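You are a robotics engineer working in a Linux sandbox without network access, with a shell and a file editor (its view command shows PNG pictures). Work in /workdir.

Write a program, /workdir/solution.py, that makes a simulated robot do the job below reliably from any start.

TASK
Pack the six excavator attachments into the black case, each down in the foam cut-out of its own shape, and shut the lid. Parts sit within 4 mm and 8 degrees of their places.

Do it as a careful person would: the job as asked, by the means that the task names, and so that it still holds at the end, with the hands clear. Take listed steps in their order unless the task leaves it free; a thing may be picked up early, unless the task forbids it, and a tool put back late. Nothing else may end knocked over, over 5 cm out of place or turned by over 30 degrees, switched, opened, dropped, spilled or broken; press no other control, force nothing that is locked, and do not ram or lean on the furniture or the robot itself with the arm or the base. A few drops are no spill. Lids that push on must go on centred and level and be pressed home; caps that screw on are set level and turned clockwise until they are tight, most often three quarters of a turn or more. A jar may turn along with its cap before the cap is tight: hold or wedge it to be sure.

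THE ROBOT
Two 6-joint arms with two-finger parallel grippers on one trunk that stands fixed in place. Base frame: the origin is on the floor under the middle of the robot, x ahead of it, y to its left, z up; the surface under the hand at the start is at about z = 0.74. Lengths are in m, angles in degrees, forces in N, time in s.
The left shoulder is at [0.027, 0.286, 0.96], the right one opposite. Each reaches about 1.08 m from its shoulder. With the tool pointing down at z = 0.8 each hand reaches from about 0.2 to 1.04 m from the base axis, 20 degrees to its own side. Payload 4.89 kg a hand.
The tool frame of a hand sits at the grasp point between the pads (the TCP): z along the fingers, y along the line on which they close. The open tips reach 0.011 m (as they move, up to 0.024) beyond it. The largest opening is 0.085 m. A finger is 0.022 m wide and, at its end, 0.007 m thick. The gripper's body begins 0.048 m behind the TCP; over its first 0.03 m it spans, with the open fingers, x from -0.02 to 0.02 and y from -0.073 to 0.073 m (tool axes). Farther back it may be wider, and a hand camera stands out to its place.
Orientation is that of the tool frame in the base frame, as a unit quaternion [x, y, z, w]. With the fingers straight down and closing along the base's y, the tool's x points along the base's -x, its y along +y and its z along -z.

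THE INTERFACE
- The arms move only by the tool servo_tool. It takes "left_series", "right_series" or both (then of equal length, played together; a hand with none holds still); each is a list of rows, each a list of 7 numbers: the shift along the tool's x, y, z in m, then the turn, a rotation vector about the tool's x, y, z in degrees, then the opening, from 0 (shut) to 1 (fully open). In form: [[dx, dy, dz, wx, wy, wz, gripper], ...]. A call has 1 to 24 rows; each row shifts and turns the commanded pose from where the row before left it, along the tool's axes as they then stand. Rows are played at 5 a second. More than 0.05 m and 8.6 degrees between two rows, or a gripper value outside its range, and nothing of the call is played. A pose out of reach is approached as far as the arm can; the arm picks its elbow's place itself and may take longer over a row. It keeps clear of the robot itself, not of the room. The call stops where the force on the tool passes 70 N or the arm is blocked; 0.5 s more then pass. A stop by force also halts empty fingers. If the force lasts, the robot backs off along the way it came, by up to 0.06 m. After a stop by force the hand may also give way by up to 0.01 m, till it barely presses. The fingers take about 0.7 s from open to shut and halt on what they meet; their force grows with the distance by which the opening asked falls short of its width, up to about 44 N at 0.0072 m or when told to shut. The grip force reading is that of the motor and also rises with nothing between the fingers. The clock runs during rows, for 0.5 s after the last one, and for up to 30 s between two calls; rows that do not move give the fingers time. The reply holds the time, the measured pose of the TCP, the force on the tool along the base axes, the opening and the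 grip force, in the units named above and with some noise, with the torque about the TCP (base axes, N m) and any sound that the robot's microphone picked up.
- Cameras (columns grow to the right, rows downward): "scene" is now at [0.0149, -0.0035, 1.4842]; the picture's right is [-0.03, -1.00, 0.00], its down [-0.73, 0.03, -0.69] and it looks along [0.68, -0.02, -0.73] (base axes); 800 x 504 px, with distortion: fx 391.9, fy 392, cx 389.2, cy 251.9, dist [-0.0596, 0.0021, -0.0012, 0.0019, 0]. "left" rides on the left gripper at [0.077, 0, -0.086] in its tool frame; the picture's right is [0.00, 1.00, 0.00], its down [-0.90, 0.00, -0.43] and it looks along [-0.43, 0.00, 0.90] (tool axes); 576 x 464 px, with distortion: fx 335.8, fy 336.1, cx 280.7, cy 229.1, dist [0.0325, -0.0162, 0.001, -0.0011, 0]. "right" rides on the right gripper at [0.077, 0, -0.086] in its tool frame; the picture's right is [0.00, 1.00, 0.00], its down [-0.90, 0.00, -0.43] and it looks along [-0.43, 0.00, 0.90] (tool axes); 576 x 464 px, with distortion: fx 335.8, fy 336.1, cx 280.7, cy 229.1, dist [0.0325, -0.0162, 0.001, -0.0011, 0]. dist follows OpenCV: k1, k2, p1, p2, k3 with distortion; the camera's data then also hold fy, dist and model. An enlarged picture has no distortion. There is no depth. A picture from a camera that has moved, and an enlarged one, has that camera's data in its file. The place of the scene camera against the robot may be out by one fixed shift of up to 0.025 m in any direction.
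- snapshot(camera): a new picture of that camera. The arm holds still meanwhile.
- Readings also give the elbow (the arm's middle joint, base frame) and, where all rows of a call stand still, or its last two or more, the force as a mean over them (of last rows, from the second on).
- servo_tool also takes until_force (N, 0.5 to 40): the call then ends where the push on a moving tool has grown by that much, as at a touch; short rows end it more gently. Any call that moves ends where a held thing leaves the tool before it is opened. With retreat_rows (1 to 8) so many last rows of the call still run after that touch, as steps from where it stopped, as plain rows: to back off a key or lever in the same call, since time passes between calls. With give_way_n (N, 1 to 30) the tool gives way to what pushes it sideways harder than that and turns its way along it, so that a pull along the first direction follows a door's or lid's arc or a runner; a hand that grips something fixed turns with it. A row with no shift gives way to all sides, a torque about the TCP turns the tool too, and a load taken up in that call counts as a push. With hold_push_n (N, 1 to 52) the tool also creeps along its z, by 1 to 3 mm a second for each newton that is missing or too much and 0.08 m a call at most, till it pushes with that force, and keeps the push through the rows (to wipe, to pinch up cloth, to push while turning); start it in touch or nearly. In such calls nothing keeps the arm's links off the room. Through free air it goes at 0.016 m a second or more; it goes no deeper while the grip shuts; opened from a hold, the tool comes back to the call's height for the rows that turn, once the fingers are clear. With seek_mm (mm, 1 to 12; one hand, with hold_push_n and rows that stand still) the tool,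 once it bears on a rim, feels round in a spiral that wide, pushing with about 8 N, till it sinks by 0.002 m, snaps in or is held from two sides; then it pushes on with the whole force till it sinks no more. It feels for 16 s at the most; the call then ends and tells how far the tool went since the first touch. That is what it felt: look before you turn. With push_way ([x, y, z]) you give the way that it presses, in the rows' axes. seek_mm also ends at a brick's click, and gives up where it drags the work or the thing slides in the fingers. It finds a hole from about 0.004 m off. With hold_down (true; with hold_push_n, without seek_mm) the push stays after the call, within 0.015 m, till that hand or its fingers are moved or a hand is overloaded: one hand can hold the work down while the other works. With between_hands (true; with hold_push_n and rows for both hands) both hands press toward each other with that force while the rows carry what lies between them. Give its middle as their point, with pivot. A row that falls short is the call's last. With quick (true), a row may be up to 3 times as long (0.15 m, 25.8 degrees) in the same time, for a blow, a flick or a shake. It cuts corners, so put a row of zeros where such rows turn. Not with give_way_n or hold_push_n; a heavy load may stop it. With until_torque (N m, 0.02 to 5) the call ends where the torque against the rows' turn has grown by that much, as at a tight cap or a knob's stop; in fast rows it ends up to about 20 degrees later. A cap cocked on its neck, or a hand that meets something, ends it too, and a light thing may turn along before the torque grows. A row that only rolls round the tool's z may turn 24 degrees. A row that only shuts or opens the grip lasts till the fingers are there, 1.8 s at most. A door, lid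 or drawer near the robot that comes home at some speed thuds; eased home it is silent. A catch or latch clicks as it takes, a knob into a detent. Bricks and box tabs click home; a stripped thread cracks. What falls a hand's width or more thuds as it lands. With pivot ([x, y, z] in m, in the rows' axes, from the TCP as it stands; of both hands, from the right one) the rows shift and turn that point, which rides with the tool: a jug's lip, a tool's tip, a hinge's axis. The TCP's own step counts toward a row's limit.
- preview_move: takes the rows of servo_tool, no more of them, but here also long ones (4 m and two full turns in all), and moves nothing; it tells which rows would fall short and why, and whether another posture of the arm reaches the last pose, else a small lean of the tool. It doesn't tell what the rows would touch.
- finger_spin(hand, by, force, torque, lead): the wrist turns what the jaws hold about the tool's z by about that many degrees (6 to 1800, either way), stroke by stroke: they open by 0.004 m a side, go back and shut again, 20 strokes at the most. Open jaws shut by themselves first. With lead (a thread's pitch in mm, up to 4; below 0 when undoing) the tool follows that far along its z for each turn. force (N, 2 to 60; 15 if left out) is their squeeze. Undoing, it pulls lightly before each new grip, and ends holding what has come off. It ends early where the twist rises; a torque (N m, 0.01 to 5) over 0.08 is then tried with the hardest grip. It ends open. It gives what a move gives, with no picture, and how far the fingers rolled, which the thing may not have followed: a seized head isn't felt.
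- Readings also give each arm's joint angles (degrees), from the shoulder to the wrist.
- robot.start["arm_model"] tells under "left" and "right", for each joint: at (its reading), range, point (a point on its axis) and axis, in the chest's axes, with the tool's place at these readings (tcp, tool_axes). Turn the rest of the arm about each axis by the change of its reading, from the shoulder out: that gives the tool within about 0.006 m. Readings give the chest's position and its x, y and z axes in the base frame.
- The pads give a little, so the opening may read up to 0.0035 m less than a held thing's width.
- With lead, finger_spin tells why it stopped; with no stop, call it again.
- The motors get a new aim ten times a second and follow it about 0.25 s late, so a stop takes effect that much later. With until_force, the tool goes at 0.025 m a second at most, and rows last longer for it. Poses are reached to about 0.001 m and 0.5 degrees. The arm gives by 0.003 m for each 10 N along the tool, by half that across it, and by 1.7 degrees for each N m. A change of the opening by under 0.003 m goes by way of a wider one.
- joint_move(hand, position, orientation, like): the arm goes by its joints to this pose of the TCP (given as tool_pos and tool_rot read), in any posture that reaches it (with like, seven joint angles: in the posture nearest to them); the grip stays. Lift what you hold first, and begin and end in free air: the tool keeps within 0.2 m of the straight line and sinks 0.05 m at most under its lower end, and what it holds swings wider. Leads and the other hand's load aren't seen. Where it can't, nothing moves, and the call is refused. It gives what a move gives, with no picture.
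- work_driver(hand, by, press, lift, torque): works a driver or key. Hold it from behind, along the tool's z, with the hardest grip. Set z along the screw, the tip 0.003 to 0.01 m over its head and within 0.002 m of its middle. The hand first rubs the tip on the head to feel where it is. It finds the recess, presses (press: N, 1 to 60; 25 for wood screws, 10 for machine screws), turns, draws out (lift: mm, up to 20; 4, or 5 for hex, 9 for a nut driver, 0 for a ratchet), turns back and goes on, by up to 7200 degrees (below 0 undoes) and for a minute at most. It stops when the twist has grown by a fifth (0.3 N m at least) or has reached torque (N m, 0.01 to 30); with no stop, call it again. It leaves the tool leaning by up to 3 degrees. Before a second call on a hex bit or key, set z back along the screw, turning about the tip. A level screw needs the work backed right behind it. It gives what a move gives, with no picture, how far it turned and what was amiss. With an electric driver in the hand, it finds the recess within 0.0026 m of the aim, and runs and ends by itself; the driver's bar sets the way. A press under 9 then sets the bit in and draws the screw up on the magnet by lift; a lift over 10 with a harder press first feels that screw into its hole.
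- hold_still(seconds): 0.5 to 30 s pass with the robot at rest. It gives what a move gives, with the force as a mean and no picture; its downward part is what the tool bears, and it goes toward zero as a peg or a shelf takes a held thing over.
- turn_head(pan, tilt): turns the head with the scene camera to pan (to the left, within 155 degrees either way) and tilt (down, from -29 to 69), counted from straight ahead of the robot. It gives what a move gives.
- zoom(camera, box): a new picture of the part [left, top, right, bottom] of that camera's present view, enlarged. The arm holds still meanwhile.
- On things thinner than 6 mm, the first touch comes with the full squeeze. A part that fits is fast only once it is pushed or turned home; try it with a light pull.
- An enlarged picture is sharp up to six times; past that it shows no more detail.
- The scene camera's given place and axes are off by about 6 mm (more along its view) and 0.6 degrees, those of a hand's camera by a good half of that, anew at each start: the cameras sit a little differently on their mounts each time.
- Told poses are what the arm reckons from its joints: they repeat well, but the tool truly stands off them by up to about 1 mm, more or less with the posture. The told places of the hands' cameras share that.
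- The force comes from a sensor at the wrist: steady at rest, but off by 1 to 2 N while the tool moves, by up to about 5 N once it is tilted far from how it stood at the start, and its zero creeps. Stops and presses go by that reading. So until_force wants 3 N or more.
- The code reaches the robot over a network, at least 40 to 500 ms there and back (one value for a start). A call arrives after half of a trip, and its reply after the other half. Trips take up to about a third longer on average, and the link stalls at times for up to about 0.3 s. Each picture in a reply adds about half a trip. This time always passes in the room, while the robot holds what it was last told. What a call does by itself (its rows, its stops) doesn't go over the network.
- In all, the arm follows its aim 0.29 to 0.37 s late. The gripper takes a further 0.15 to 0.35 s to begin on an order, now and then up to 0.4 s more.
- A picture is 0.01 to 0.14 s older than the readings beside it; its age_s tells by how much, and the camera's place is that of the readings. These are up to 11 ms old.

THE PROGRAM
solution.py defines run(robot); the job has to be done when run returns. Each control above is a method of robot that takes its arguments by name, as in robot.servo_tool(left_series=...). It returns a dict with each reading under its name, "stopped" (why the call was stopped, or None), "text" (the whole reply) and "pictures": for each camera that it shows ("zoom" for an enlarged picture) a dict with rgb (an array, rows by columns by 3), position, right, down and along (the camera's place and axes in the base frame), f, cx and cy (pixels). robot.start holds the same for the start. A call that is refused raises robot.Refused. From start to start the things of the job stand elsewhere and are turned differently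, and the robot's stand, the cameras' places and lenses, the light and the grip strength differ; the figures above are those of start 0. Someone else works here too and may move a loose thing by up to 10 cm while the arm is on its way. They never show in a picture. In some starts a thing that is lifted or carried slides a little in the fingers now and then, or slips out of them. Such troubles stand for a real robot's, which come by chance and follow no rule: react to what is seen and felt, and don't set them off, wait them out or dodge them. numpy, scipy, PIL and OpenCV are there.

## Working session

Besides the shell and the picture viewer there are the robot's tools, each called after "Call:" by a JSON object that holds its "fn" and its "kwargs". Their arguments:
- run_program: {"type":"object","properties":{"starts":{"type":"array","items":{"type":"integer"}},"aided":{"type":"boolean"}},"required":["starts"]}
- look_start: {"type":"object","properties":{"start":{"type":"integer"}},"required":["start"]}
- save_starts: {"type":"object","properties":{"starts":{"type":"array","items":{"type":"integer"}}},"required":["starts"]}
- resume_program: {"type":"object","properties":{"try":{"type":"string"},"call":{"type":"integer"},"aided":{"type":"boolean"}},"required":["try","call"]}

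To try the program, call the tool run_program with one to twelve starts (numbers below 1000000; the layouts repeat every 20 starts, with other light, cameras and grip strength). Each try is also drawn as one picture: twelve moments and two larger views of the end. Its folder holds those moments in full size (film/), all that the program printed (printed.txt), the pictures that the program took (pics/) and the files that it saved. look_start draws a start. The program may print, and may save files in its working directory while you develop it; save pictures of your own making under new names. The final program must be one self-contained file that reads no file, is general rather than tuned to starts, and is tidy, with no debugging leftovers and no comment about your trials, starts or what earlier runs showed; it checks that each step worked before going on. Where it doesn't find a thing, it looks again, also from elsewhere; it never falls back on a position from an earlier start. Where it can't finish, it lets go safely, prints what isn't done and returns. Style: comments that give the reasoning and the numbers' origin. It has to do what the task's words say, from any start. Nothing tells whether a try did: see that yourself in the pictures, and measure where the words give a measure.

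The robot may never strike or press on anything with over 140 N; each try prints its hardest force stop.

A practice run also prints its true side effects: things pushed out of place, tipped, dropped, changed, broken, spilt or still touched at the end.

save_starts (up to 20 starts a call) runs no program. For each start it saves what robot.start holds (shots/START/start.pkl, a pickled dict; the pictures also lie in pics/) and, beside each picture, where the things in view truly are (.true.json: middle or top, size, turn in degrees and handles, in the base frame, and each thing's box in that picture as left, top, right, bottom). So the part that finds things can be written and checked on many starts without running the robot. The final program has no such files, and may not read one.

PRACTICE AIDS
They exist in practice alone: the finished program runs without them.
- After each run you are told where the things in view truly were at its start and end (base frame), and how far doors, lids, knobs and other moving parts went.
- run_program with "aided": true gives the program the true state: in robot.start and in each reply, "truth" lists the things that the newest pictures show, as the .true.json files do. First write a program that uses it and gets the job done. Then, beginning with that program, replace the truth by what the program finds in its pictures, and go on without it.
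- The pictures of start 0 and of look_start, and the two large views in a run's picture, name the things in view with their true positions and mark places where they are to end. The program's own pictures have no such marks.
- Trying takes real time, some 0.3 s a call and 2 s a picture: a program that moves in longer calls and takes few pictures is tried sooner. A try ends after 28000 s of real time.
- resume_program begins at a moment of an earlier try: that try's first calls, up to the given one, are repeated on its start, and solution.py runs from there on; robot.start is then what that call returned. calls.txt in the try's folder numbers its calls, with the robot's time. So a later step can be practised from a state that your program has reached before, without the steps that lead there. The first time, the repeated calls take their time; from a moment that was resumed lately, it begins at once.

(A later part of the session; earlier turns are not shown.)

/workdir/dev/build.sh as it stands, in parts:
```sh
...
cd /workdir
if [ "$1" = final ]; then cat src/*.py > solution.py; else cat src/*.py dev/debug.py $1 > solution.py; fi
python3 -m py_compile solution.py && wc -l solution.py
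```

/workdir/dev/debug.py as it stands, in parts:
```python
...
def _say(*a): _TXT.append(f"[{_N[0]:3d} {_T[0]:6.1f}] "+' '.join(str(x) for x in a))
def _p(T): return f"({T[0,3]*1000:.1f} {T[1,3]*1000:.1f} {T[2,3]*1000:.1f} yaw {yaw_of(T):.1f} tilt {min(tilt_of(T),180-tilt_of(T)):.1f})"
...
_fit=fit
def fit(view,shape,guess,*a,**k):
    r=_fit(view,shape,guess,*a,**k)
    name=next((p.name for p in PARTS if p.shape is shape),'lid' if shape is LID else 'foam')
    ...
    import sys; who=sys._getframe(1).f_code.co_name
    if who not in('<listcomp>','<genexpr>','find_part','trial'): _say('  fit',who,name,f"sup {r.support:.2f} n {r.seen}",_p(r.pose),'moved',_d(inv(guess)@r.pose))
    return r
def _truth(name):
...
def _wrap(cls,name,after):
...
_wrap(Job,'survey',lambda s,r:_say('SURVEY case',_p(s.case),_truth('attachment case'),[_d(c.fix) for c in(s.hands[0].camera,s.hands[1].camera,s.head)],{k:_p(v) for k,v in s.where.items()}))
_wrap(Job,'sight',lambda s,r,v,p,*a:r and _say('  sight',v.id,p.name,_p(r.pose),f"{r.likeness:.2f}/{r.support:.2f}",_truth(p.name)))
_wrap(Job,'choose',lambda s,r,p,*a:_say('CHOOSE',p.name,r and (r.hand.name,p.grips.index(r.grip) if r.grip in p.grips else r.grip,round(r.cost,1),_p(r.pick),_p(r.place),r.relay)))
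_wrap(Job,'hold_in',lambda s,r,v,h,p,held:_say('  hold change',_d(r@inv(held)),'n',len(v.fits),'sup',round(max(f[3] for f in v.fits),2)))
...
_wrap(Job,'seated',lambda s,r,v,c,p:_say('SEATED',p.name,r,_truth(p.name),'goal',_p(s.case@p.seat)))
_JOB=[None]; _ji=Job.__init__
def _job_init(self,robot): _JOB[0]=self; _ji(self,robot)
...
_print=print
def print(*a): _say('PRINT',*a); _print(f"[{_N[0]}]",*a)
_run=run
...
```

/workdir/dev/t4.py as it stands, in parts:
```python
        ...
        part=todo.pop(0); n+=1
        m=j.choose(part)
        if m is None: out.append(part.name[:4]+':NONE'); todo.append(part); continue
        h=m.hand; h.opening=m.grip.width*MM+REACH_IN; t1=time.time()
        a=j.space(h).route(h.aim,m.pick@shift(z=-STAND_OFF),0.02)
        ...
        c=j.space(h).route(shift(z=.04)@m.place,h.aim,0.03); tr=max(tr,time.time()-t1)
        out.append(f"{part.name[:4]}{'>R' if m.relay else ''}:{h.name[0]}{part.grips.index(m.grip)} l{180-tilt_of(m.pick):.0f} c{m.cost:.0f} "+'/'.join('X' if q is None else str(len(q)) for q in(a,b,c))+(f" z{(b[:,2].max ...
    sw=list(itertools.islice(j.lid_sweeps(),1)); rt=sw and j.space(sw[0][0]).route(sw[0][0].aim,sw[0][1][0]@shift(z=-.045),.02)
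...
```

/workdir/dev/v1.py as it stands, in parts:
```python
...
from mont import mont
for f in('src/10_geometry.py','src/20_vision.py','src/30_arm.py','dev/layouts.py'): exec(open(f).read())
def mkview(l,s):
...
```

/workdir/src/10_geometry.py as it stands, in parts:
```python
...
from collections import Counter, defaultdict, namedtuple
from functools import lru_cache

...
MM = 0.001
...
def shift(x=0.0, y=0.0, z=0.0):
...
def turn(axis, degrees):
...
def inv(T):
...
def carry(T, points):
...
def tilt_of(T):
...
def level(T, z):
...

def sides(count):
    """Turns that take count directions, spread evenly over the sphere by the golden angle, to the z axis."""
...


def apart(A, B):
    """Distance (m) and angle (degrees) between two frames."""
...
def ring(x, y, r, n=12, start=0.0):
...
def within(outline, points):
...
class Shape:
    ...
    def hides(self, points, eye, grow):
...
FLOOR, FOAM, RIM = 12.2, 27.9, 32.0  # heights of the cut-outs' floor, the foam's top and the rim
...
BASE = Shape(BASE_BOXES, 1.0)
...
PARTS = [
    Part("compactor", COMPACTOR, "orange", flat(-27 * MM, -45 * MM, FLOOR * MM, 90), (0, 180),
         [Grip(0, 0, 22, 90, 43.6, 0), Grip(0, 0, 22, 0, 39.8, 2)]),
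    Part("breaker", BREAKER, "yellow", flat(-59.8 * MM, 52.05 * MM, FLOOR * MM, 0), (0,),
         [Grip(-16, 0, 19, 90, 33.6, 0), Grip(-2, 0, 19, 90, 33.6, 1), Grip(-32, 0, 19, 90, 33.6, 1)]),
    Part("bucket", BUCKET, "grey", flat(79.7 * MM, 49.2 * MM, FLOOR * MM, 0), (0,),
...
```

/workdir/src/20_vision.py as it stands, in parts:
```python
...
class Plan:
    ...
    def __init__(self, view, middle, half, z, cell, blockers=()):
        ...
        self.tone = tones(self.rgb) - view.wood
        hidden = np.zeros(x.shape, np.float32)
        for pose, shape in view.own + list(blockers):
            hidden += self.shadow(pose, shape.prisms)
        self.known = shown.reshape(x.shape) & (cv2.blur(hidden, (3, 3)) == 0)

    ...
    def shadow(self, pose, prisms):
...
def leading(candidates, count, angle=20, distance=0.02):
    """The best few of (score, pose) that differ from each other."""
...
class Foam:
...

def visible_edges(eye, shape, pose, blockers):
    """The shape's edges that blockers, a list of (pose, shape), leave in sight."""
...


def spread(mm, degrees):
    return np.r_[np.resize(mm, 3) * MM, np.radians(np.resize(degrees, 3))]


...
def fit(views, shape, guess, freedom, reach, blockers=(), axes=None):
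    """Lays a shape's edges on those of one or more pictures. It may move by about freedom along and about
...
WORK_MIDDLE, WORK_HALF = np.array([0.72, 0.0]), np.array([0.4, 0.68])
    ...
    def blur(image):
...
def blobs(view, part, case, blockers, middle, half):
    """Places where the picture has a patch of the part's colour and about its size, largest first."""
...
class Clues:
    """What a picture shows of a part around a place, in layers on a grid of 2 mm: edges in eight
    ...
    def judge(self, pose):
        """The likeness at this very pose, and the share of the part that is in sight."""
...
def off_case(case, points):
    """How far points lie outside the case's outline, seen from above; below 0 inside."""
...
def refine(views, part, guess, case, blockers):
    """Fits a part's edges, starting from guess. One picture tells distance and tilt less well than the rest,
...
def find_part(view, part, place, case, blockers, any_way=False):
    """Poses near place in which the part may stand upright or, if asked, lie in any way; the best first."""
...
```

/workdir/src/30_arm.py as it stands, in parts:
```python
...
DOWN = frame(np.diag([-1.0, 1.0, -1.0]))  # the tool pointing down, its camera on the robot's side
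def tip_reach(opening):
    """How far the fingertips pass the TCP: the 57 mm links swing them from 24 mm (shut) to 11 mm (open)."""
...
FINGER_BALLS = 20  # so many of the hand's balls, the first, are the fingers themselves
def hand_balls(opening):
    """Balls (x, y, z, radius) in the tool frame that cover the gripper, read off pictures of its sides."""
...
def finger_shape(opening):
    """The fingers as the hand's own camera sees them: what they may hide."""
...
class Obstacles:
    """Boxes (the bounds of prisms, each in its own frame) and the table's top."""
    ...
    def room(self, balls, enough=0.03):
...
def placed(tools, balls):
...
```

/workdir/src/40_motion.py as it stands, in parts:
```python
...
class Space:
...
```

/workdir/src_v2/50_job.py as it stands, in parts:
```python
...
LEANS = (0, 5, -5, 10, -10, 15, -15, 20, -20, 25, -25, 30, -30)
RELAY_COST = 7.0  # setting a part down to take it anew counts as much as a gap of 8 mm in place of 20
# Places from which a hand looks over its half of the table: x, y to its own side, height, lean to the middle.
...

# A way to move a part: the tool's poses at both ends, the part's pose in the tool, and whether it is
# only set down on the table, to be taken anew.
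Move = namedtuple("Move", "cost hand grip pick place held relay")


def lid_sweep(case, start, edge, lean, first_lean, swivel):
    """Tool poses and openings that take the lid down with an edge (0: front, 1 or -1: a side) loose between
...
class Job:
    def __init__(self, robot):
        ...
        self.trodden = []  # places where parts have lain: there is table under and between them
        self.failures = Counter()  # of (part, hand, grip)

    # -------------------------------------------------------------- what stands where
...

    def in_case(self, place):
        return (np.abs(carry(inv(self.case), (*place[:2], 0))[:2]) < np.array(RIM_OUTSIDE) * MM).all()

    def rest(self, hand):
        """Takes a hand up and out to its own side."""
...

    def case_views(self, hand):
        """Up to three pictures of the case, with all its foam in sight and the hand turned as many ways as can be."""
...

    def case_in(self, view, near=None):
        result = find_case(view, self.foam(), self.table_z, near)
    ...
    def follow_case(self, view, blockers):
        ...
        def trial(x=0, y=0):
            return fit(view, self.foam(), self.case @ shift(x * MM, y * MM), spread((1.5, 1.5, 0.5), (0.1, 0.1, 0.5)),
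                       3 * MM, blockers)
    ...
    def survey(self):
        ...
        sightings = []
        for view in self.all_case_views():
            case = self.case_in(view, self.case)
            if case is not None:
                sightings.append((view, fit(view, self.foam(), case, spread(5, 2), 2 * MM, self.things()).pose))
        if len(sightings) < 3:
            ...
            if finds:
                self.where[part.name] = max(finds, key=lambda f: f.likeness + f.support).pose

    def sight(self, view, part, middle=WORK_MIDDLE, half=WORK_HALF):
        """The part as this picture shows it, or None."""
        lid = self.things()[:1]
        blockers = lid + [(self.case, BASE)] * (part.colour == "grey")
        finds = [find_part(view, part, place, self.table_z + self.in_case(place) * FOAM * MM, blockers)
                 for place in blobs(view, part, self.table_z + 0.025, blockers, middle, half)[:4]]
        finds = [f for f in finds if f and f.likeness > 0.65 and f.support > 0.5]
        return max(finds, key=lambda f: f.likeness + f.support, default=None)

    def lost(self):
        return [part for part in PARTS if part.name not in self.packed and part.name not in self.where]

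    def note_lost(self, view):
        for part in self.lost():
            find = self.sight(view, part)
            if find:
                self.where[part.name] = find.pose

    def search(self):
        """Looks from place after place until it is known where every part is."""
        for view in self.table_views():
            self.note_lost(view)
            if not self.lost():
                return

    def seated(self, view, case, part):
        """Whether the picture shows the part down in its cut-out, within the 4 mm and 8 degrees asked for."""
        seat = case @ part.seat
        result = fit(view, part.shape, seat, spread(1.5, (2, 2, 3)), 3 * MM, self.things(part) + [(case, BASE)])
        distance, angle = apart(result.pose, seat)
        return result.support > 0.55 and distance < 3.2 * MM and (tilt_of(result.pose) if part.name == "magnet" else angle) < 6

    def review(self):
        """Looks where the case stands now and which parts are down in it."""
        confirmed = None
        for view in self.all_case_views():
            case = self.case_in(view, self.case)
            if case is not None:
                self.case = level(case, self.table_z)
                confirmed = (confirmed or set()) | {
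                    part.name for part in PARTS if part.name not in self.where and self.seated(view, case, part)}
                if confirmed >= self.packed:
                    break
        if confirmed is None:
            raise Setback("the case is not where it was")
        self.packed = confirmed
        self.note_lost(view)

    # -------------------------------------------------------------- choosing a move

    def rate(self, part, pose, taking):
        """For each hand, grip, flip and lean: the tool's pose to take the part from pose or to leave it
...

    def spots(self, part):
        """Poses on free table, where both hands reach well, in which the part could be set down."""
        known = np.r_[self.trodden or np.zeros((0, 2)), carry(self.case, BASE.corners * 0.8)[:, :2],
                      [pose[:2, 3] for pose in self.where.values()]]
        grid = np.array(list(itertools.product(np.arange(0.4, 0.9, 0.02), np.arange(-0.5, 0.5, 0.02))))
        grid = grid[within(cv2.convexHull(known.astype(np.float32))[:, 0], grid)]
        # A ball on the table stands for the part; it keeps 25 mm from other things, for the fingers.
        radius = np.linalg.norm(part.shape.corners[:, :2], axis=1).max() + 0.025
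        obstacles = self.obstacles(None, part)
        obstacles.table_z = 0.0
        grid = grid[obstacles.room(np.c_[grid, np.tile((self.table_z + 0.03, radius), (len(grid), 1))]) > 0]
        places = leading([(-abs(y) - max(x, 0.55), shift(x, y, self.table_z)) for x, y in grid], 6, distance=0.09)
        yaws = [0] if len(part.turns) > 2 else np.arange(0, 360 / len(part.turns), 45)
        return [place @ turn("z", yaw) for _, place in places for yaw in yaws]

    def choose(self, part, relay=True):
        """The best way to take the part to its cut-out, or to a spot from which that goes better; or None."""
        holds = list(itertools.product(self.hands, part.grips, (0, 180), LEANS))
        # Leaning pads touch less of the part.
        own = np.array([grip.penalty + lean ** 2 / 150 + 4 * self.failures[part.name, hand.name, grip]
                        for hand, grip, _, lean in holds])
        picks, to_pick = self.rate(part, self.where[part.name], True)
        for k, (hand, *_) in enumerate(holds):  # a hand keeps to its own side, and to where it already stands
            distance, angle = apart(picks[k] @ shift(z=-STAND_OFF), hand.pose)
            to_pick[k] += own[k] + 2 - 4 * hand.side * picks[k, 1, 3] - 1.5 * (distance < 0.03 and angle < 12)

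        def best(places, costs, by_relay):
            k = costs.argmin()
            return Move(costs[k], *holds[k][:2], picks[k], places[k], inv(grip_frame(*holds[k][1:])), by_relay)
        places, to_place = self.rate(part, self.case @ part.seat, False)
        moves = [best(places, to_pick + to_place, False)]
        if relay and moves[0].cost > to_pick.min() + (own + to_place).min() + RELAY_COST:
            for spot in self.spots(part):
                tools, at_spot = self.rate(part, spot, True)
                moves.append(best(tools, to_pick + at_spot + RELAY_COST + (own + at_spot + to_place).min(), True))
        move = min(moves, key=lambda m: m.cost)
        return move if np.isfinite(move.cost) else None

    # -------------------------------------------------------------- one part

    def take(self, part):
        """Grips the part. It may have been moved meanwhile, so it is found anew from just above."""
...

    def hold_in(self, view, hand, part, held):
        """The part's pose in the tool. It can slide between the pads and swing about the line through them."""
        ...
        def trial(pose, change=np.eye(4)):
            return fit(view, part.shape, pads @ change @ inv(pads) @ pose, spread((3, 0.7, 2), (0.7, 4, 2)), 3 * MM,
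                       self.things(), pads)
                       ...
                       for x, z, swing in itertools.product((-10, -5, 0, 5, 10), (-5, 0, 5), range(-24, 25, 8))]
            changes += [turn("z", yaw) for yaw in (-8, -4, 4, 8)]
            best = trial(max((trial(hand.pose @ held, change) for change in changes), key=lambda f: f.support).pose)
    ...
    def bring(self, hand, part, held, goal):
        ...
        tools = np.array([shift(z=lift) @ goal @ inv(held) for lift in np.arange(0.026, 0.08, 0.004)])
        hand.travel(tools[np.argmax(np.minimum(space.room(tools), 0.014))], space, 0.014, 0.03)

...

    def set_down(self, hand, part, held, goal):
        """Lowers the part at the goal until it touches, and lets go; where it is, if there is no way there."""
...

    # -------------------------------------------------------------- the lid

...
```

```bash
cd /workdir && python3 - <<'E'
s=open('src/50_job.py').read()
def rep(a,b,new):
    global s
    i=s.index(a); j=s.index(b,i); s=s[:i]+new+s[j:]
s=s.replace('''RELAY_COST = 7.0''','''# Where there is no room to come square on, the pads may meet a part askew: it rights itself as they close.
CANTS = (0, 4, -4, 8, -8)
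# The tool tipped every way, up to where the gripper's body would meet the table.
TIPPED = np.array([turn("z", way) @ turn("y", tip) @ turn("z", -way) @ DOWN
                   for tip in (0, 20, 35, 45, 52, 58, 64, 70) for way in range(0, 360, 30)])
RELAY_COST = 7.0''')
rep('# A way to move a part','def lid_sweep','''# A way to move a part: the tool's poses at both ends, the part's pose in the tool, and whether it is
# only set down on the table, to be taken anew. Failures are counted under key.
Move = namedtuple("Move", "cost hand key width pick place held relay")


''')
s=s.replace('''        self.failures = Counter()  # of (part, hand, grip)
''','''        self.trail = defaultdict(list)  # for each part, the places where it has lain or been carried
        self.failures = Counter()  # of (part, hand, grip)
''')
rep('    def in_case(','    def rest(','')
rep('    def case_views(','    def case_in(','''    def views_of(self, points, distances):
        """Pictures of these points: up to three from each hand, the nearer first, with as many of them in
        sight and the hand turned as many ways as can be."""
        middle, blockers = points.mean(0), self.things()[:1]
        for hand in sorted(self.hands, key=lambda h: np.linalg.norm(h.pose[:3, 3] - middle)):
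            space, fingers, best = Space(hand.arm, self.obstacles(None), hand.opening), finger_shape(hand.opening), {}
            for yaw, lean, distance in itertools.product(range(-150, 151, 30), (0, 15, -15), distances):
                tool = turn("z", yaw) @ DOWN @ turn("y", lean)
                # The points go a little above the picture's middle, clear of the fingers.
                tool[:3, 3] = middle - carry(tool @ hand.camera.mount, (0, -0.12 * distance, distance))
                if space.room(tool)[0] > 0.04:
                    pixels = hand.camera.pixels(tool, points)
                    shown = ((pixels > 0) & (pixels < hand.camera.size)).all(1) & ~hidden(
                        points, (tool @ hand.camera.mount)[:3, 3], blockers + [(tool, fingers)])
                    if yaw not in best or shown.mean() - 0.3 * distance > best[yaw][0]:
                        best[yaw] = shown.mean() - 0.3 * distance, tool

            def merit(yaws):
                return 2 * min(best[yaw][0] for yaw in yaws) - abs(np.exp(1j * np.radians(yaws)).mean())
            for yaw in sorted(max(itertools.combinations(best, min(3, len(best))), key=merit) if best else (),
                              key=lambda yaw: yaw * hand.side):
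                self.make_way(hand)
                hand.travel(best[yaw][1], self.space(hand), 0.035, 0.048)
                yield hand.look(middle + 1.5 * (points - middle))

    def case_views(self):
        grid = itertools.product(np.linspace(-0.14, 0.14, 9), np.linspace(-0.09, 0.09, 7), [FOAM * MM])
        return self.views_of(carry(self.case, list(grid)), (0.29, 0.36))

''')
s=s.replace("self.all_case_views()","self.case_views()")
s=s.replace("return fit(view, self.foam(), self.case @ shift","return fit([view], self.foam(), self.case @ shift").replace("fit(view, self.foam(), case,","fit([view], self.foam(), case,")
s=s.replace("max(finds, key=lambda f: f.likeness + f.support).pose","max(finds, key=lambda f: f.merit).pose")
rep('    def sight(','    def lost(','''    def sight(self, view, part, middle=WORK_MIDDLE, half=WORK_HALF):
        """The part as this picture shows it standing upright, or None."""
        lid = self.things()[:1]
        finds = [find_part(view, part, place, self.case, lid)[0] for place in blobs(view, part, self.case, lid, middle, half)[:4]]
        finds = [f for f in finds if f.merit > 1.0 and f.support > 0.55 and tilt_of(f.pose) < 15]
        return max(finds, key=lambda f: f.merit, default=None)

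    def inspect(self, part, place):
        """Looks closely at a place for the part, however it may lie. A wrong pose may fit one picture, but not three."""
        around = np.r_[ring(*place, part.shape.radius + 0.015), ring(*place, 0.02)]
        views = list(itertools.islice(self.views_of(np.insert(around, 2, self.table_z + 0.025, 1), (0.2, 0.26)), 3))
        lid = self.things()[:1]
        finds = [(find.merit, find.pose) for view in views for spot in blobs(view, part, self.case, lid, place, 0.11)[:2]
                 for find in find_part(view, part, spot, self.case, lid, any_way=True) if find.merit > 0.8]
        fits = [refine(views, part, pose, self.case, self.things()) for _, pose in leading(finds, 8, 10, 0.008)]
        best = max(fits, key=lambda f: f.support - tilt_of(f.pose) / 2500, default=None)
        if best and best.support > 0.55:
            self.where[part.name] = best.pose

''')
rep('    def note_lost(','    def review(','''    def search(self):
        """Looks from place after place until it is known where every part is. A part that fell may have
        toppled, so patches of its colour are looked at closely, if within a bounce or a roll of its trail."""
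        tried = defaultdict(list)
        for view in itertools.chain(self.table_views(), self.case_views()):
            for part in self.lost():
                find = self.sight(view, part)
                if find and (find.merit > 1.15 or not self.trail[part.name]):
                    self.where[part.name] = find.pose
                    continue
                places = blobs(view, part, self.case, self.things()[:1], WORK_MIDDLE, WORK_HALF)
                for place in sorted(places, key=lambda p: nearest(p, self.trail[part.name])):
                    if part in self.lost() and nearest(place, self.trail[part.name]) < 0.16 and nearest(place, tried[part.name]) > 0.04:
                        tried[part.name].append(place)
                        self.inspect(part, place)
            if not self.lost():
                return

    def seated(self, view, case, part):
        """Whether the picture shows the part down in its cut-out, within the 4 mm and 8 degrees asked for.
        An empty cut-out has much the same edges, so the colour counts too."""
        seat = case @ part.seat
        result = fit([view], part.shape, seat, spread(1.5, (2, 2, 3)), 3 * MM, self.things(part) + [(case, BASE)])
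        likeness, _ = Clues(view, part, seat[:2, 3], case, self.things()[:1]).judge(result.pose)
        distance, angle = apart(result.pose, seat)
        return (result.support + 0.3 * likeness > 0.75 and distance < 3.2 * MM
                and (tilt_of(result.pose) if part.name == "magnet" else angle) < 6)

''')
s=s.replace('''        self.packed = confirmed
        self.note_lost(view)
''','''        self.packed = confirmed
''')
rep('    def rate(','    def spots(','''    def rate(self, part, pose, taking, cants=(0,)):
        """For each hand, grip, flip and lean: the tool's pose to take the part from pose or to leave it
        there, and how awkward that is."""
        obstacles, tools, costs = self.obstacles(None, part), [], []
        for hand, grip in itertools.product(self.hands, part.grips):
            space = Space(hand.arm, obstacles, grip.width * MM + (REACH_IN if taking else LET_GO))
            grips = np.array([grip_frame(grip, flip, lean) for flip in (0, 180) for lean in LEANS])
            tips = shift(z=tip_reach(grip.width * MM))
            at = np.array([pose @ turn("z", t) @ grips @ tips @ turn("x", cant) @ inv(tips) for t in part.turns for cant in cants])
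            stages = [at, shift(z=0.02) @ at, at @ shift(z=-STAND_OFF) if taking else shift(z=0.04) @ at]
            cost = space.strain(stages).max(0) + 1.2 * np.abs(np.resize(cants, (len(at), 1)))
            best = cost.argmin(0), np.arange(len(grips))
            tools += list(at[best])
            costs += list(cost[best])
        return np.array(tools), np.array(costs)

    def bias(self, hand, pick):
        """A hand keeps to its own side, and to where it already stands."""
        distance, angle = apart(pick @ shift(z=-STAND_OFF), hand.pose)
        return 2 - 4 * hand.side * pick[1, 3] - 2 * (distance < 0.03 and angle < 12)

''')
rep('    def spots(','    # -------------------------------------------------------------- one part','''    def spots(self, part):
        """Places on free table, where both hands reach well, at which the part could be set down."""
        known = np.r_[self.trodden or np.zeros((0, 2)), carry(self.case, BASE.corners * 0.8)[:, :2],
                      np.reshape([pose[:2, 3] for pose in self.where.values()], (-1, 2))]
        grid = np.array(list(itertools.product(np.arange(0.4, 0.9, 0.02), np.arange(-0.5, 0.5, 0.02))))
        grid = grid[within(cv2.convexHull(known.astype(np.float32))[:, 0], grid)]
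        # A ball on the table stands for the part; it keeps 25 mm from other things, for the fingers.
        obstacles = self.obstacles(None, part)
        obstacles.table_z = 0.0
        grid = grid[obstacles.room(np.c_[grid, np.tile((self.table_z + 0.03, part.shape.radius + 0.025), (len(grid), 1))]) > 0]
        return [place for _, place in leading([(-abs(y) - max(x, 0.55), shift(x, y, self.table_z)) for x, y in grid], 8, distance=0.08)]

    def level_moves(self, part):
        """The best move to the cut-out, and, if that is awkward, moves to spots from which it goes better."""
        holds = list(itertools.product(self.hands, part.grips, (0, 180), LEANS))
        keys = [(part.name, hand.name, grip) for hand, grip, _, _ in holds]
        # Leaning pads touch less of the part.
        own = np.array([grip.penalty + lean ** 2 / 150 + 4 * self.failures[key] for key, (_, grip, _, lean) in zip(keys, holds)])
        picks, to_pick = self.rate(part, self.where[part.name], True, CANTS)
        to_pick += own + [self.bias(hand, pick) for (hand, *_), pick in zip(holds, picks)]

        def best(places, costs, relay):
            k = costs.argmin()
            hand, grip, flip, lean = holds[k]
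            return Move(costs[k], hand, keys[k], grip.width * MM, picks[k], places[k], inv(grip_frame(grip, flip, lean)), relay)
        places, to_place = self.rate(part, self.case @ part.seat, False)
        moves = [best(places, to_pick + to_place, False)]
        if moves[0].cost > to_pick.min() + (own + to_place).min() + RELAY_COST:
            for spot, yaw in itertools.product(self.spots(part), np.arange(0, 360 / len(part.turns), 45)):
                tools, at_spot = self.rate(part, spot @ turn("z", yaw), True)
                moves.append(best(tools, to_pick + at_spot + RELAY_COST + (own + at_spot + to_place).min(), True))
        return moves

    def turning_moves(self, part):
        """Moves for a part that has toppled: it is gripped as it lies, turned as far towards upright as the
        hand can go, and let go on its edge so that it tips the rest of the way."""
        pose, obstacles, table = self.where[part.name], self.obstacles(None, part), Obstacles(self.table_z, [])
        directions, landing = landings(part.shape)
        options = []
        for k, (tool, width, penalty) in enumerate(grips_all_round(part)):
            pick = pose @ tool
            if tilt_of(pick) < 105:
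                continue
            parts = TIPPED @ inv(tool)
            tools = TIPPED.copy()
            tools[:, 2, 3] = self.table_z - (part.shape.corners @ parts[:, 2, :3].T + parts[:, 2, 3]).min(0)
            gaps = table.room(placed(tools, hand_balls(width + LET_GO)))
            # It has to land as planned from 7 degrees all round: those are the eight nearest directions.
            costs = np.where((gaps[:, :FINGER_BALLS].min(1) > 2 * MM) & (gaps[:, FINGER_BALLS:].min(1) > 9 * MM),
                             landing[directions.query(-parts[:, 2, :3], 8)[1]].max(1), np.inf)
            for hand in self.hands:
                key = part.name, hand.name, k
                to_pick = Space(hand.arm, obstacles, width + REACH_IN).strain([pick, shift(z=0.02) @ pick, pick @ shift(z=-STAND_OFF)])
                to_pick = 0.6 * to_pick.max() + penalty + 6 * self.failures[key] + self.bias(hand, pick) + 2 * RELAY_COST
                options += [Move(to_pick + costs[i], hand, key, width, pick, tools[i], inv(tool), True) for i in costs.argsort()[:3]]
        headings = np.array([spot @ shift(z=-self.table_z) @ turn("z", yaw) for spot in self.spots(part) for yaw in range(0, 360, 30)])
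        moves = []
        for move in sorted(options, key=lambda m: m.cost)[:60 * bool(len(headings))]:
            places = headings @ move.place
            costs = Space(move.hand.arm, obstacles, move.width + LET_GO).strain([places, places @ shift(z=-STAND_OFF)]).max(0)
            costs = 0.6 * costs + [3 * distance + angle / 90 for distance, angle in (apart(place, move.pick) for place in places)]
            moves.append(move._replace(cost=move.cost + costs.min(), place=places[costs.argmin()]))
        return moves

    def choose(self, part):
        moves = self.level_moves(part)
        if min(move.cost for move in moves) > (25 if tilt_of(self.where[part.name]) > 15 else 60):
            moves += self.turning_moves(part)
        move = min(moves, key=lambda m: m.cost)
        if not np.isfinite(move.cost):
            raise Setback(f"no hand has room to take the {part.name} to its place")
        return move

''')
rep('    def take(','    def hold_in(','''    def find_again(self, view, part):
        """Brings the poses of the part and of its neighbours up to date from a close picture."""
        known = self.where.pop(part.name)
        self.trail[part.name].append(known[:2, 3])
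        result = refine([view], part, known, self.case, self.things())
        for other in PARTS:
            if other.name not in self.packed and (other is not part or result.support < 0.7):
                find = self.sight(view, other, known[:2, 3], 0.2)
                if find and (find.support > result.support if other is part else find.merit > 1.15):
                    self.where[other.name] = find.pose
        if part.name not in self.where:
            if result.support < 0.58:
                raise Setback(f"the {part.name} is not where it was")
            self.where[part.name] = result.pose

    def take(self, part):
        """Grips the part. It may have been moved meanwhile, so it is found anew from just above."""
        seen_by = None
        for _ in range(6):
            move = self.choose(part)
            hand, above = move.hand, move.pick @ shift(z=-STAND_OFF)
            distance, angle = apart(hand.pose, above)
            self.make_way(hand)
            if abs(hand.asked - move.width - REACH_IN) > 1 * MM:
                hand.fingers(move.width + REACH_IN)
            hand.travel(above, self.space(hand))
            if seen_by is hand and distance < 0.03 and angle < 15:
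                break
            self.find_again(hand.look(), part)
            seen_by = hand
        else:
            raise Setback(f"the {part.name} keeps changing its place")
        pose = self.where[part.name]
        if hand.move(move.pick, until_force=6):
            result = fit([hand.look()], part.shape, pose, spread((3, 3, 1.5), (1, 1, 3)), 3 * MM, self.things(part) + [(self.case, BASE)])
            if result.support > 0.5 and apart(result.pose, pose)[0] < 3.5 * MM:
                hand.fingers(0.0)
                # The pads give by up to 3.5 mm.
                if -5 * MM < hand.opening - move.width < 3 * MM:
                    self.trodden.append(self.where.pop(part.name)[:2, 3])
                    return move
                hand.fingers(move.width + REACH_IN)
        self.failures[move.key] += 0.3
        hand.move(above)
        raise Setback(f"the {part.name} could not be gripped")

''')
s=s.replace("return fit(view, part.shape, pads @ change","return fit([view], part.shape, pads @ change")
s=s.replace('''            changes += [turn("z", yaw) for yaw in (-8, -4, 4, 8)]''','''            changes += [turn(axis, angle) for axis in "xz" for angle in (-8, -4, 4, 8)]''')
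s=s.replace('''        hand.travel(tools[np.argmax(np.minimum(space.room(tools), 0.014))], space, 0.014, 0.03)''','''        hand.travel(tools[np.argmax(np.minimum(space.room(tools), 0.013))], space, 0.013, 0.03)''')
rep('    def set_down(','    # -------------------------------------------------------------- the lid','''    def set_down(self, hand, part, held):
        """Lowers the part until it touches, and lets go."""
        if hand.holding():
            foot = carry(hand.pose @ held, part.shape.corners)[:, 2].min()
            hand.move(shift(z=self.table_z - foot - 2 * MM) @ hand.aim, 2 * MM, until_force=5)
        if hand.holding():
            pose = hand.pose @ held
            self.where[part.name] = level(pose, self.table_z) if tilt_of(pose) < 60 else pose
            hand.fingers(hand.opening + 2 * MM + LET_GO)
        hand.move(hand.aim @ shift(z=-STAND_OFF), 0.008)

    def put_aside(self, hand, part, held):
        """Sets the part down on the nearest free spot; where it is, if there is no way to one."""
        goals = [spot @ turn("z", yaw) for spot in self.spots(part) for yaw in range(0, 360, 30)]
        space = Space(hand.arm, self.obstacles(hand), hand.opening + LET_GO)
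        costs = [space.strain(goal @ inv(held)) + np.dot(apart(goal, hand.pose @ held), (20, 1 / 60)) for goal in goals]
        if np.isfinite(costs).any():
            with suppress(Setback):
                self.bring(hand, part, held, goals[np.argmin(costs)])
        self.set_down(hand, part, held)

    def pack(self, part):
        """One move of a part: into its cut-out, or to a better spot."""
        move = self.take(part)
        hand, first = move.hand, len(move.hand.track)
        try:
            if not hand.move(shift(z=0.02) @ hand.aim, 0.01) or not hand.holding():
                raise Setback(f"the {part.name} could not be lifted")
            if move.relay:
                self.bring(hand, part, move.held, move.place @ move.held)
                return self.set_down(hand, part, move.held)
            self.insert(part, move)
        except Setback:
            if not hand.holding():
                hand.move(shift(z=0.04) @ hand.aim)
                raise Setback(f"the {part.name} slipped out") from None
            self.failures[move.key] += 1
            self.put_aside(hand, part, move.held)
            raise
        finally:
            self.trail[part.name] += hand.track[first:]
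        if hand.holding():
            hand.fingers(hand.opening + 2 * MM + LET_GO)
        hand.move(shift(z=0.04) @ hand.aim, 0.015)
        view = hand.look()
        case = self.follow_case(view, self.things() + [(self.case @ part.seat, part.shape)])
        if not self.seated(view, case, part):
            raise Setback(f"the {part.name} is not down in its cut-out")
        self.packed.add(part.name)

    def pack_all(self):
        """Packs the parts in their order, which leaves the fingers most room. One that is lost or lies on
        the case comes first; one that keeps giving trouble waits until the others have had their turn."""
        def rank(part):
            urgent = part in self.lost() or off_case(self.case, carry(self.where[part.name], part.shape.corners)).min() < 0
            return tries[part.name] // 4 - urgent
        tries, unsure = Counter(), False
        while max(tries.values(), default=0) < 16:
            waiting = [part for part in PARTS if part.name not in self.packed]
            try:
                if unsure or not waiting:
                    tries["review"] += 0.5
                    self.review()
                    unsure = False
                    if len(self.packed) == len(PARTS):
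                        return
                    continue
                part = min(waiting, key=rank)
                tries[part.name] += 1
                if part in self.lost():
                    self.search()
                else:
                    self.pack(part)
            except Setback as setback:
                print("Setback:", setback)
                unsure = bool(self.lost()) or "case" in str(setback)
        raise Setback("the tries are used up")

''')
open('src/50_job.py','w').write(s)

s=open('src/10_geometry.py').read()
s=s.replace("from functools import lru_cache","from contextlib import suppress\nfrom functools import lru_cache")
s=s.replace('''def sides(count):''','''def nearest(place, places):
    return min((np.linalg.norm(place - other) for other in places), default=np.inf)


def sides(count):''')
open('src/10_geometry.py','w').write(s)

s=open('src/20_vision.py').read()
rep('def visible_edges(','def spread(','''def hidden(points, eye, blockers):
    """Which points lie behind blockers, a list of (pose, shape)."""
    mask = np.zeros(len(points), bool)
    for pose, shape in blockers:
        mask[~mask] = shape.hides(carry(inv(pose), points[~mask]), carry(inv(pose), eye), 1.5 * MM)
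    return mask


def visible_edges(eye, shape, pose, blockers):
    edges = shape.edges(carry(inv(pose), eye))
    free = ~hidden(carry(pose, edges[0]), eye, blockers)
    return [column[free] for column in edges]


''')
s=s.replace('''        hidden = np.zeros(x.shape, np.float32)
        for pose, shape in view.own + list(blockers):
            hidden += self.shadow(pose, shape.prisms)
        self.known = shown.reshape(x.shape) & (cv2.blur(hidden, (3, 3)) == 0)''','''        covered = np.zeros(x.shape, np.float32)
        for pose, shape in view.own + list(blockers):
            covered += self.shadow(pose, shape.prisms)
        self.known = shown.reshape(x.shape) & (cv2.blur(covered, (3, 3)) == 0)''')
open('src/20_vision.py','w').write(s)

s=open('dev/debug.py').read()
s=s.replace("""def fit(view,shape,guess,*a,**k):
    r=_fit(view,shape,guess,*a,**k)""","""def fit(views,shape,guess,*a,**k):
    r=_fit(views,shape,guess,*a,**k); view=views[0]""").replace("'find_part','trial')","'find_part','trial','refine','find_case')")
s=s.replace("{r.likeness:.2f}/{r.support:.2f}","{r.merit:.2f}/{r.support:.2f}")
s=s.replace("(r.hand.name,p.grips.index(r.grip) if r.grip in p.grips else r.grip,round(r.cost,1),_p(r.pick),_p(r.place),r.relay)","(r.hand.name,p.grips.index(r.key[2]) if r.key[2] in p.grips else f'T{r.key[2]} w{r.width*1000:.0f} to {tilt_of(r.place@r.held):.0f}',round(float(r.cost),1),_p(r.pick),_p(r.place),r.relay)")
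s=s.replace("_JOB=[None]","""def _w(s,p): return p.name in s.where and (_p(s.where[p.name]),round(tilt_of(s.where[p.name])),np.round(carry(s.where[p.name],p.shape.middle)*1000).tolist())
_wrap(Job,'inspect',lambda s,r,p,pl:_say('INSPECT',p.name,np.round(pl,3),_w(s,p),_truth(p.name)))
_wrap(Job,'find_again',lambda s,r,v,p:_say('  AGAIN',p.name,_w(s,p),_truth(p.name)))
_JOB=[None]""")
s=s.replace("def print(*a): _say('PRINT',*a); _print(f\"[{_N[0]}]\",*a)","def print(*a): _say('PRINT',*a); _print(f\"[{_N[0]}]\",*a)")
open('dev/debug.py','w').write(s)
s=open('dev/t4.py').read()
s=s.replace("""        m=j.choose(part)
        if m is None: out.append(part.name[:4]+':NONE'); todo.append(part); continue""","""        try: m=j.choose(part)
        except Setback: out.append(part.name[:4]+':NONE'); todo.append(part); continue""").replace("m.grip.width*MM","m.width").replace("part.grips.index(m.grip)","part.grips.index(m.key[2]) if m.key[2] in part.grips else 'T'").replace("0.014","0.013").replace("todo.append(part)\n        else","todo.insert(0,part)\n        else")
open('dev/t4.py','w').write(s)
E
export OMP_NUM_THREADS=1 OPENBLAS_NUM_THREADS=1; dev/build.sh; (python3 dev/t4.py 16 0 1 2 4 > tmp/o1.txt 2>&1 & python3 dev/t4.py 5 7 8 18 12 > tmp/o2.txt 2>&1; wait); cat tmp/o1.txt tmp/o2.txt
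```

```text
1795 solution.py
16 comp:r0 l0 c1 2/3/2 z48|brea:l1 l9 c21 2/5/2 z70|buck:r0 l15 c3 2/4/2 z57|ripp:r0 l5 c2 2/4/3 z70|coup:l0 l0 c1 2/4/2 z48|magn:l0 l0 c1 2/6/2 z70 lid ('right', 10, 2) 9 2.2
0 comp:r0 l0 c1 2/4/2 z48|brea:l0 l15 c4 2/6/5 z48|buck:r0 l10 c3 2/3/2 z48|ripp:r0 l5 c3 2/3/2 z60|coup:r0 l5 c9 2/6/2 z70|magn:r0 l25 c14 3/6/2 z70 lid ('right', 27, 2) 11 2.7
1 comp:r0 l0 c0 2/4/2 z48|brea>R:lT l0 c19 2/2/2 z26|brea>R:lT l0 c18 2/2/2 z26|brea>R:lT l0 c18 2/2/2 z26|brea>R:lT l0 c18 2/2/2 z26|brea>R:lT l0 c18 2/2/2 z26|brea>R:lT l0 c18 2/2/2 z26|brea>R:lT l0 c18 2/2/2 z26|brea>R:lT l0 c18 2/2/2 z26|brea>R:lT l0 c18 2/2/2 z26|brea>R:lT l0 c18 2/2/2 z26|brea>R:lT l0 c18 2/2/2 z26|brea>R:lT l0 c18 2/2/2 z26|brea>R:lT l0 c18 2/2/2 z26 lid [] 40 1.7
2 comp:r0 l10 c1 2/5/3 z48|brea:l0 l15 c5 2/4/2 z48|buck>R:r0 l15 c11 2/4/2 z48|buck:l0 l0 c2 2/4/2 z49|ripp>R:r0 l5 c12 2/3/2 z26|ripp:l0 l15 c6 2/6/2 z70|coup:l0 l0 c3 2/4/2 z48|magn:l0 l0 c1 2/4/2 z57 lid ('left', 27, 2) 12 1.5
4 comp:r0 l0 c1 2/4/2 z48|brea:r0 l10 c6 3/6/2 z57|buck:r0 l0 c1 2/4/2 z49|ripp:r0 l5 c3 2/4/2 z48|coup>R:l0 l0 c9 2/3/2 z26|coup:r0 l0 c2 2/5/2 z70|magn:r0 l0 c3 2/6/2 z70 lid ('right', 10, 3) 13 1.8
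5 comp:r0 l0 c1 2/4/2 z48|brea:l0 l0 c2 2/4/2 z48|buck:l0 l0 c4 2/3/2 z49|ripp:r0 l5 c2 2/4/3 z70|coup:l0 l0 c1 2/4/2 z48|magn:r0 l0 c2 2/4/2 z70 lid ('left', 26, 2) 8 1.4
7 comp:r0 l10 c2 2/5/3 z48|brea:l0 l10 c3 2/4/2 z48|buck>R:r1 l20 c16 2/7/3 z48|buck:l0 l0 c1 2/3/2 z49|ripp>R:r1 l20 c15 2/3/2 z26|ripp:r0 l5 c2 2/7/3 z70|coup:l0 l0 c1 2/4/2 z48|magn:l0 l0 c1 2/4/2 z48 lid ('right', 10, 2) 13 1.8
8 comp:l0 l20 c7 2/4/2 z48|brea:l0 l0 c3 2/4/2 z48|buck:r0 l20 c12 2/8/4 z48|ripp>R:r0 l10 c12 2/3/2 z26|ripp:l0 l10 c5 3/7/2 z70|coup:l0 l0 c1 2/4/2 z48|magn:l0 l0 c1 2/4/2 z57 lid ('left', 10, 3) 16 3.2
18 comp:r0 l0 c1 2/4/2 z48|brea:l0 l15 c5 2/6/4 z48|buck:r0 l0 c1 2/3/2 z49|ripp:r0 l5 c3 2/4/2 z48|coup>R:l0 l0 c9 2/4/3 z26|coup:r0 l0 c1 2/4/2 z48|magn:l0 l25 c7 2/7/3 z70 lid ('right', 10, 2) 16 2.3
12 comp:r0 l0 c1 2/3/2 z48|brea:l0 l0 c2 2/4/2 z48|buck:r0 l0 c2 2/4/2 z49|ripp:r0 l5 c3 2/5/3 z48|coup:l0 l0 c1 2/5/2 z48|magn:l0 l0 c1 2/4/2 z48 lid ('left', 10, 2) 11 2.3
```

```bash
cd /workdir && ls && ls src dev && wc -l src/*.py && cat dev/build.sh
```

```text
__pycache__
dev
pics
runs
shots
solution.py
src
src_v1
src_v2
start0
tmp
dev:
build.sh
c1.py
c2.py
c3.py
c4.py
c5.py
c6.py
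case.json
case_a.json
debug.py
dropdata.py
e1.py
e2.py
e3.py
e4.py
explib.py
fit.py
g1.py
geo.py
l1.py
layouts.py
lib.py
m0.py
m1.py
mont.py
p1.py
p2.py
parts.json
pm.py
s1.py
s2.py
s3.py
shape.py
t1.py
t2.py
t3.py
t4.py
t5.py
t6.py
t7.py
tr.sh
v1.py
v2.py

src:
00_head.py
10_geometry.py
20_vision.py
30_arm.py
40_motion.py
50_job.py
    1 src/00_head.py
  323 src/10_geometry.py
  453 src/20_vision.py
  166 src/30_arm.py
  183 src/40_motion.py
  600 src/50_job.py
 1726 total
#!/bin/bash
cd /workdir
if [ "$1" = final ]; then cat src/*.py > solution.py; else cat src/*.py dev/debug.py $1 > solution.py; fi
python3 -m py_compile solution.py && wc -l solution.py
```

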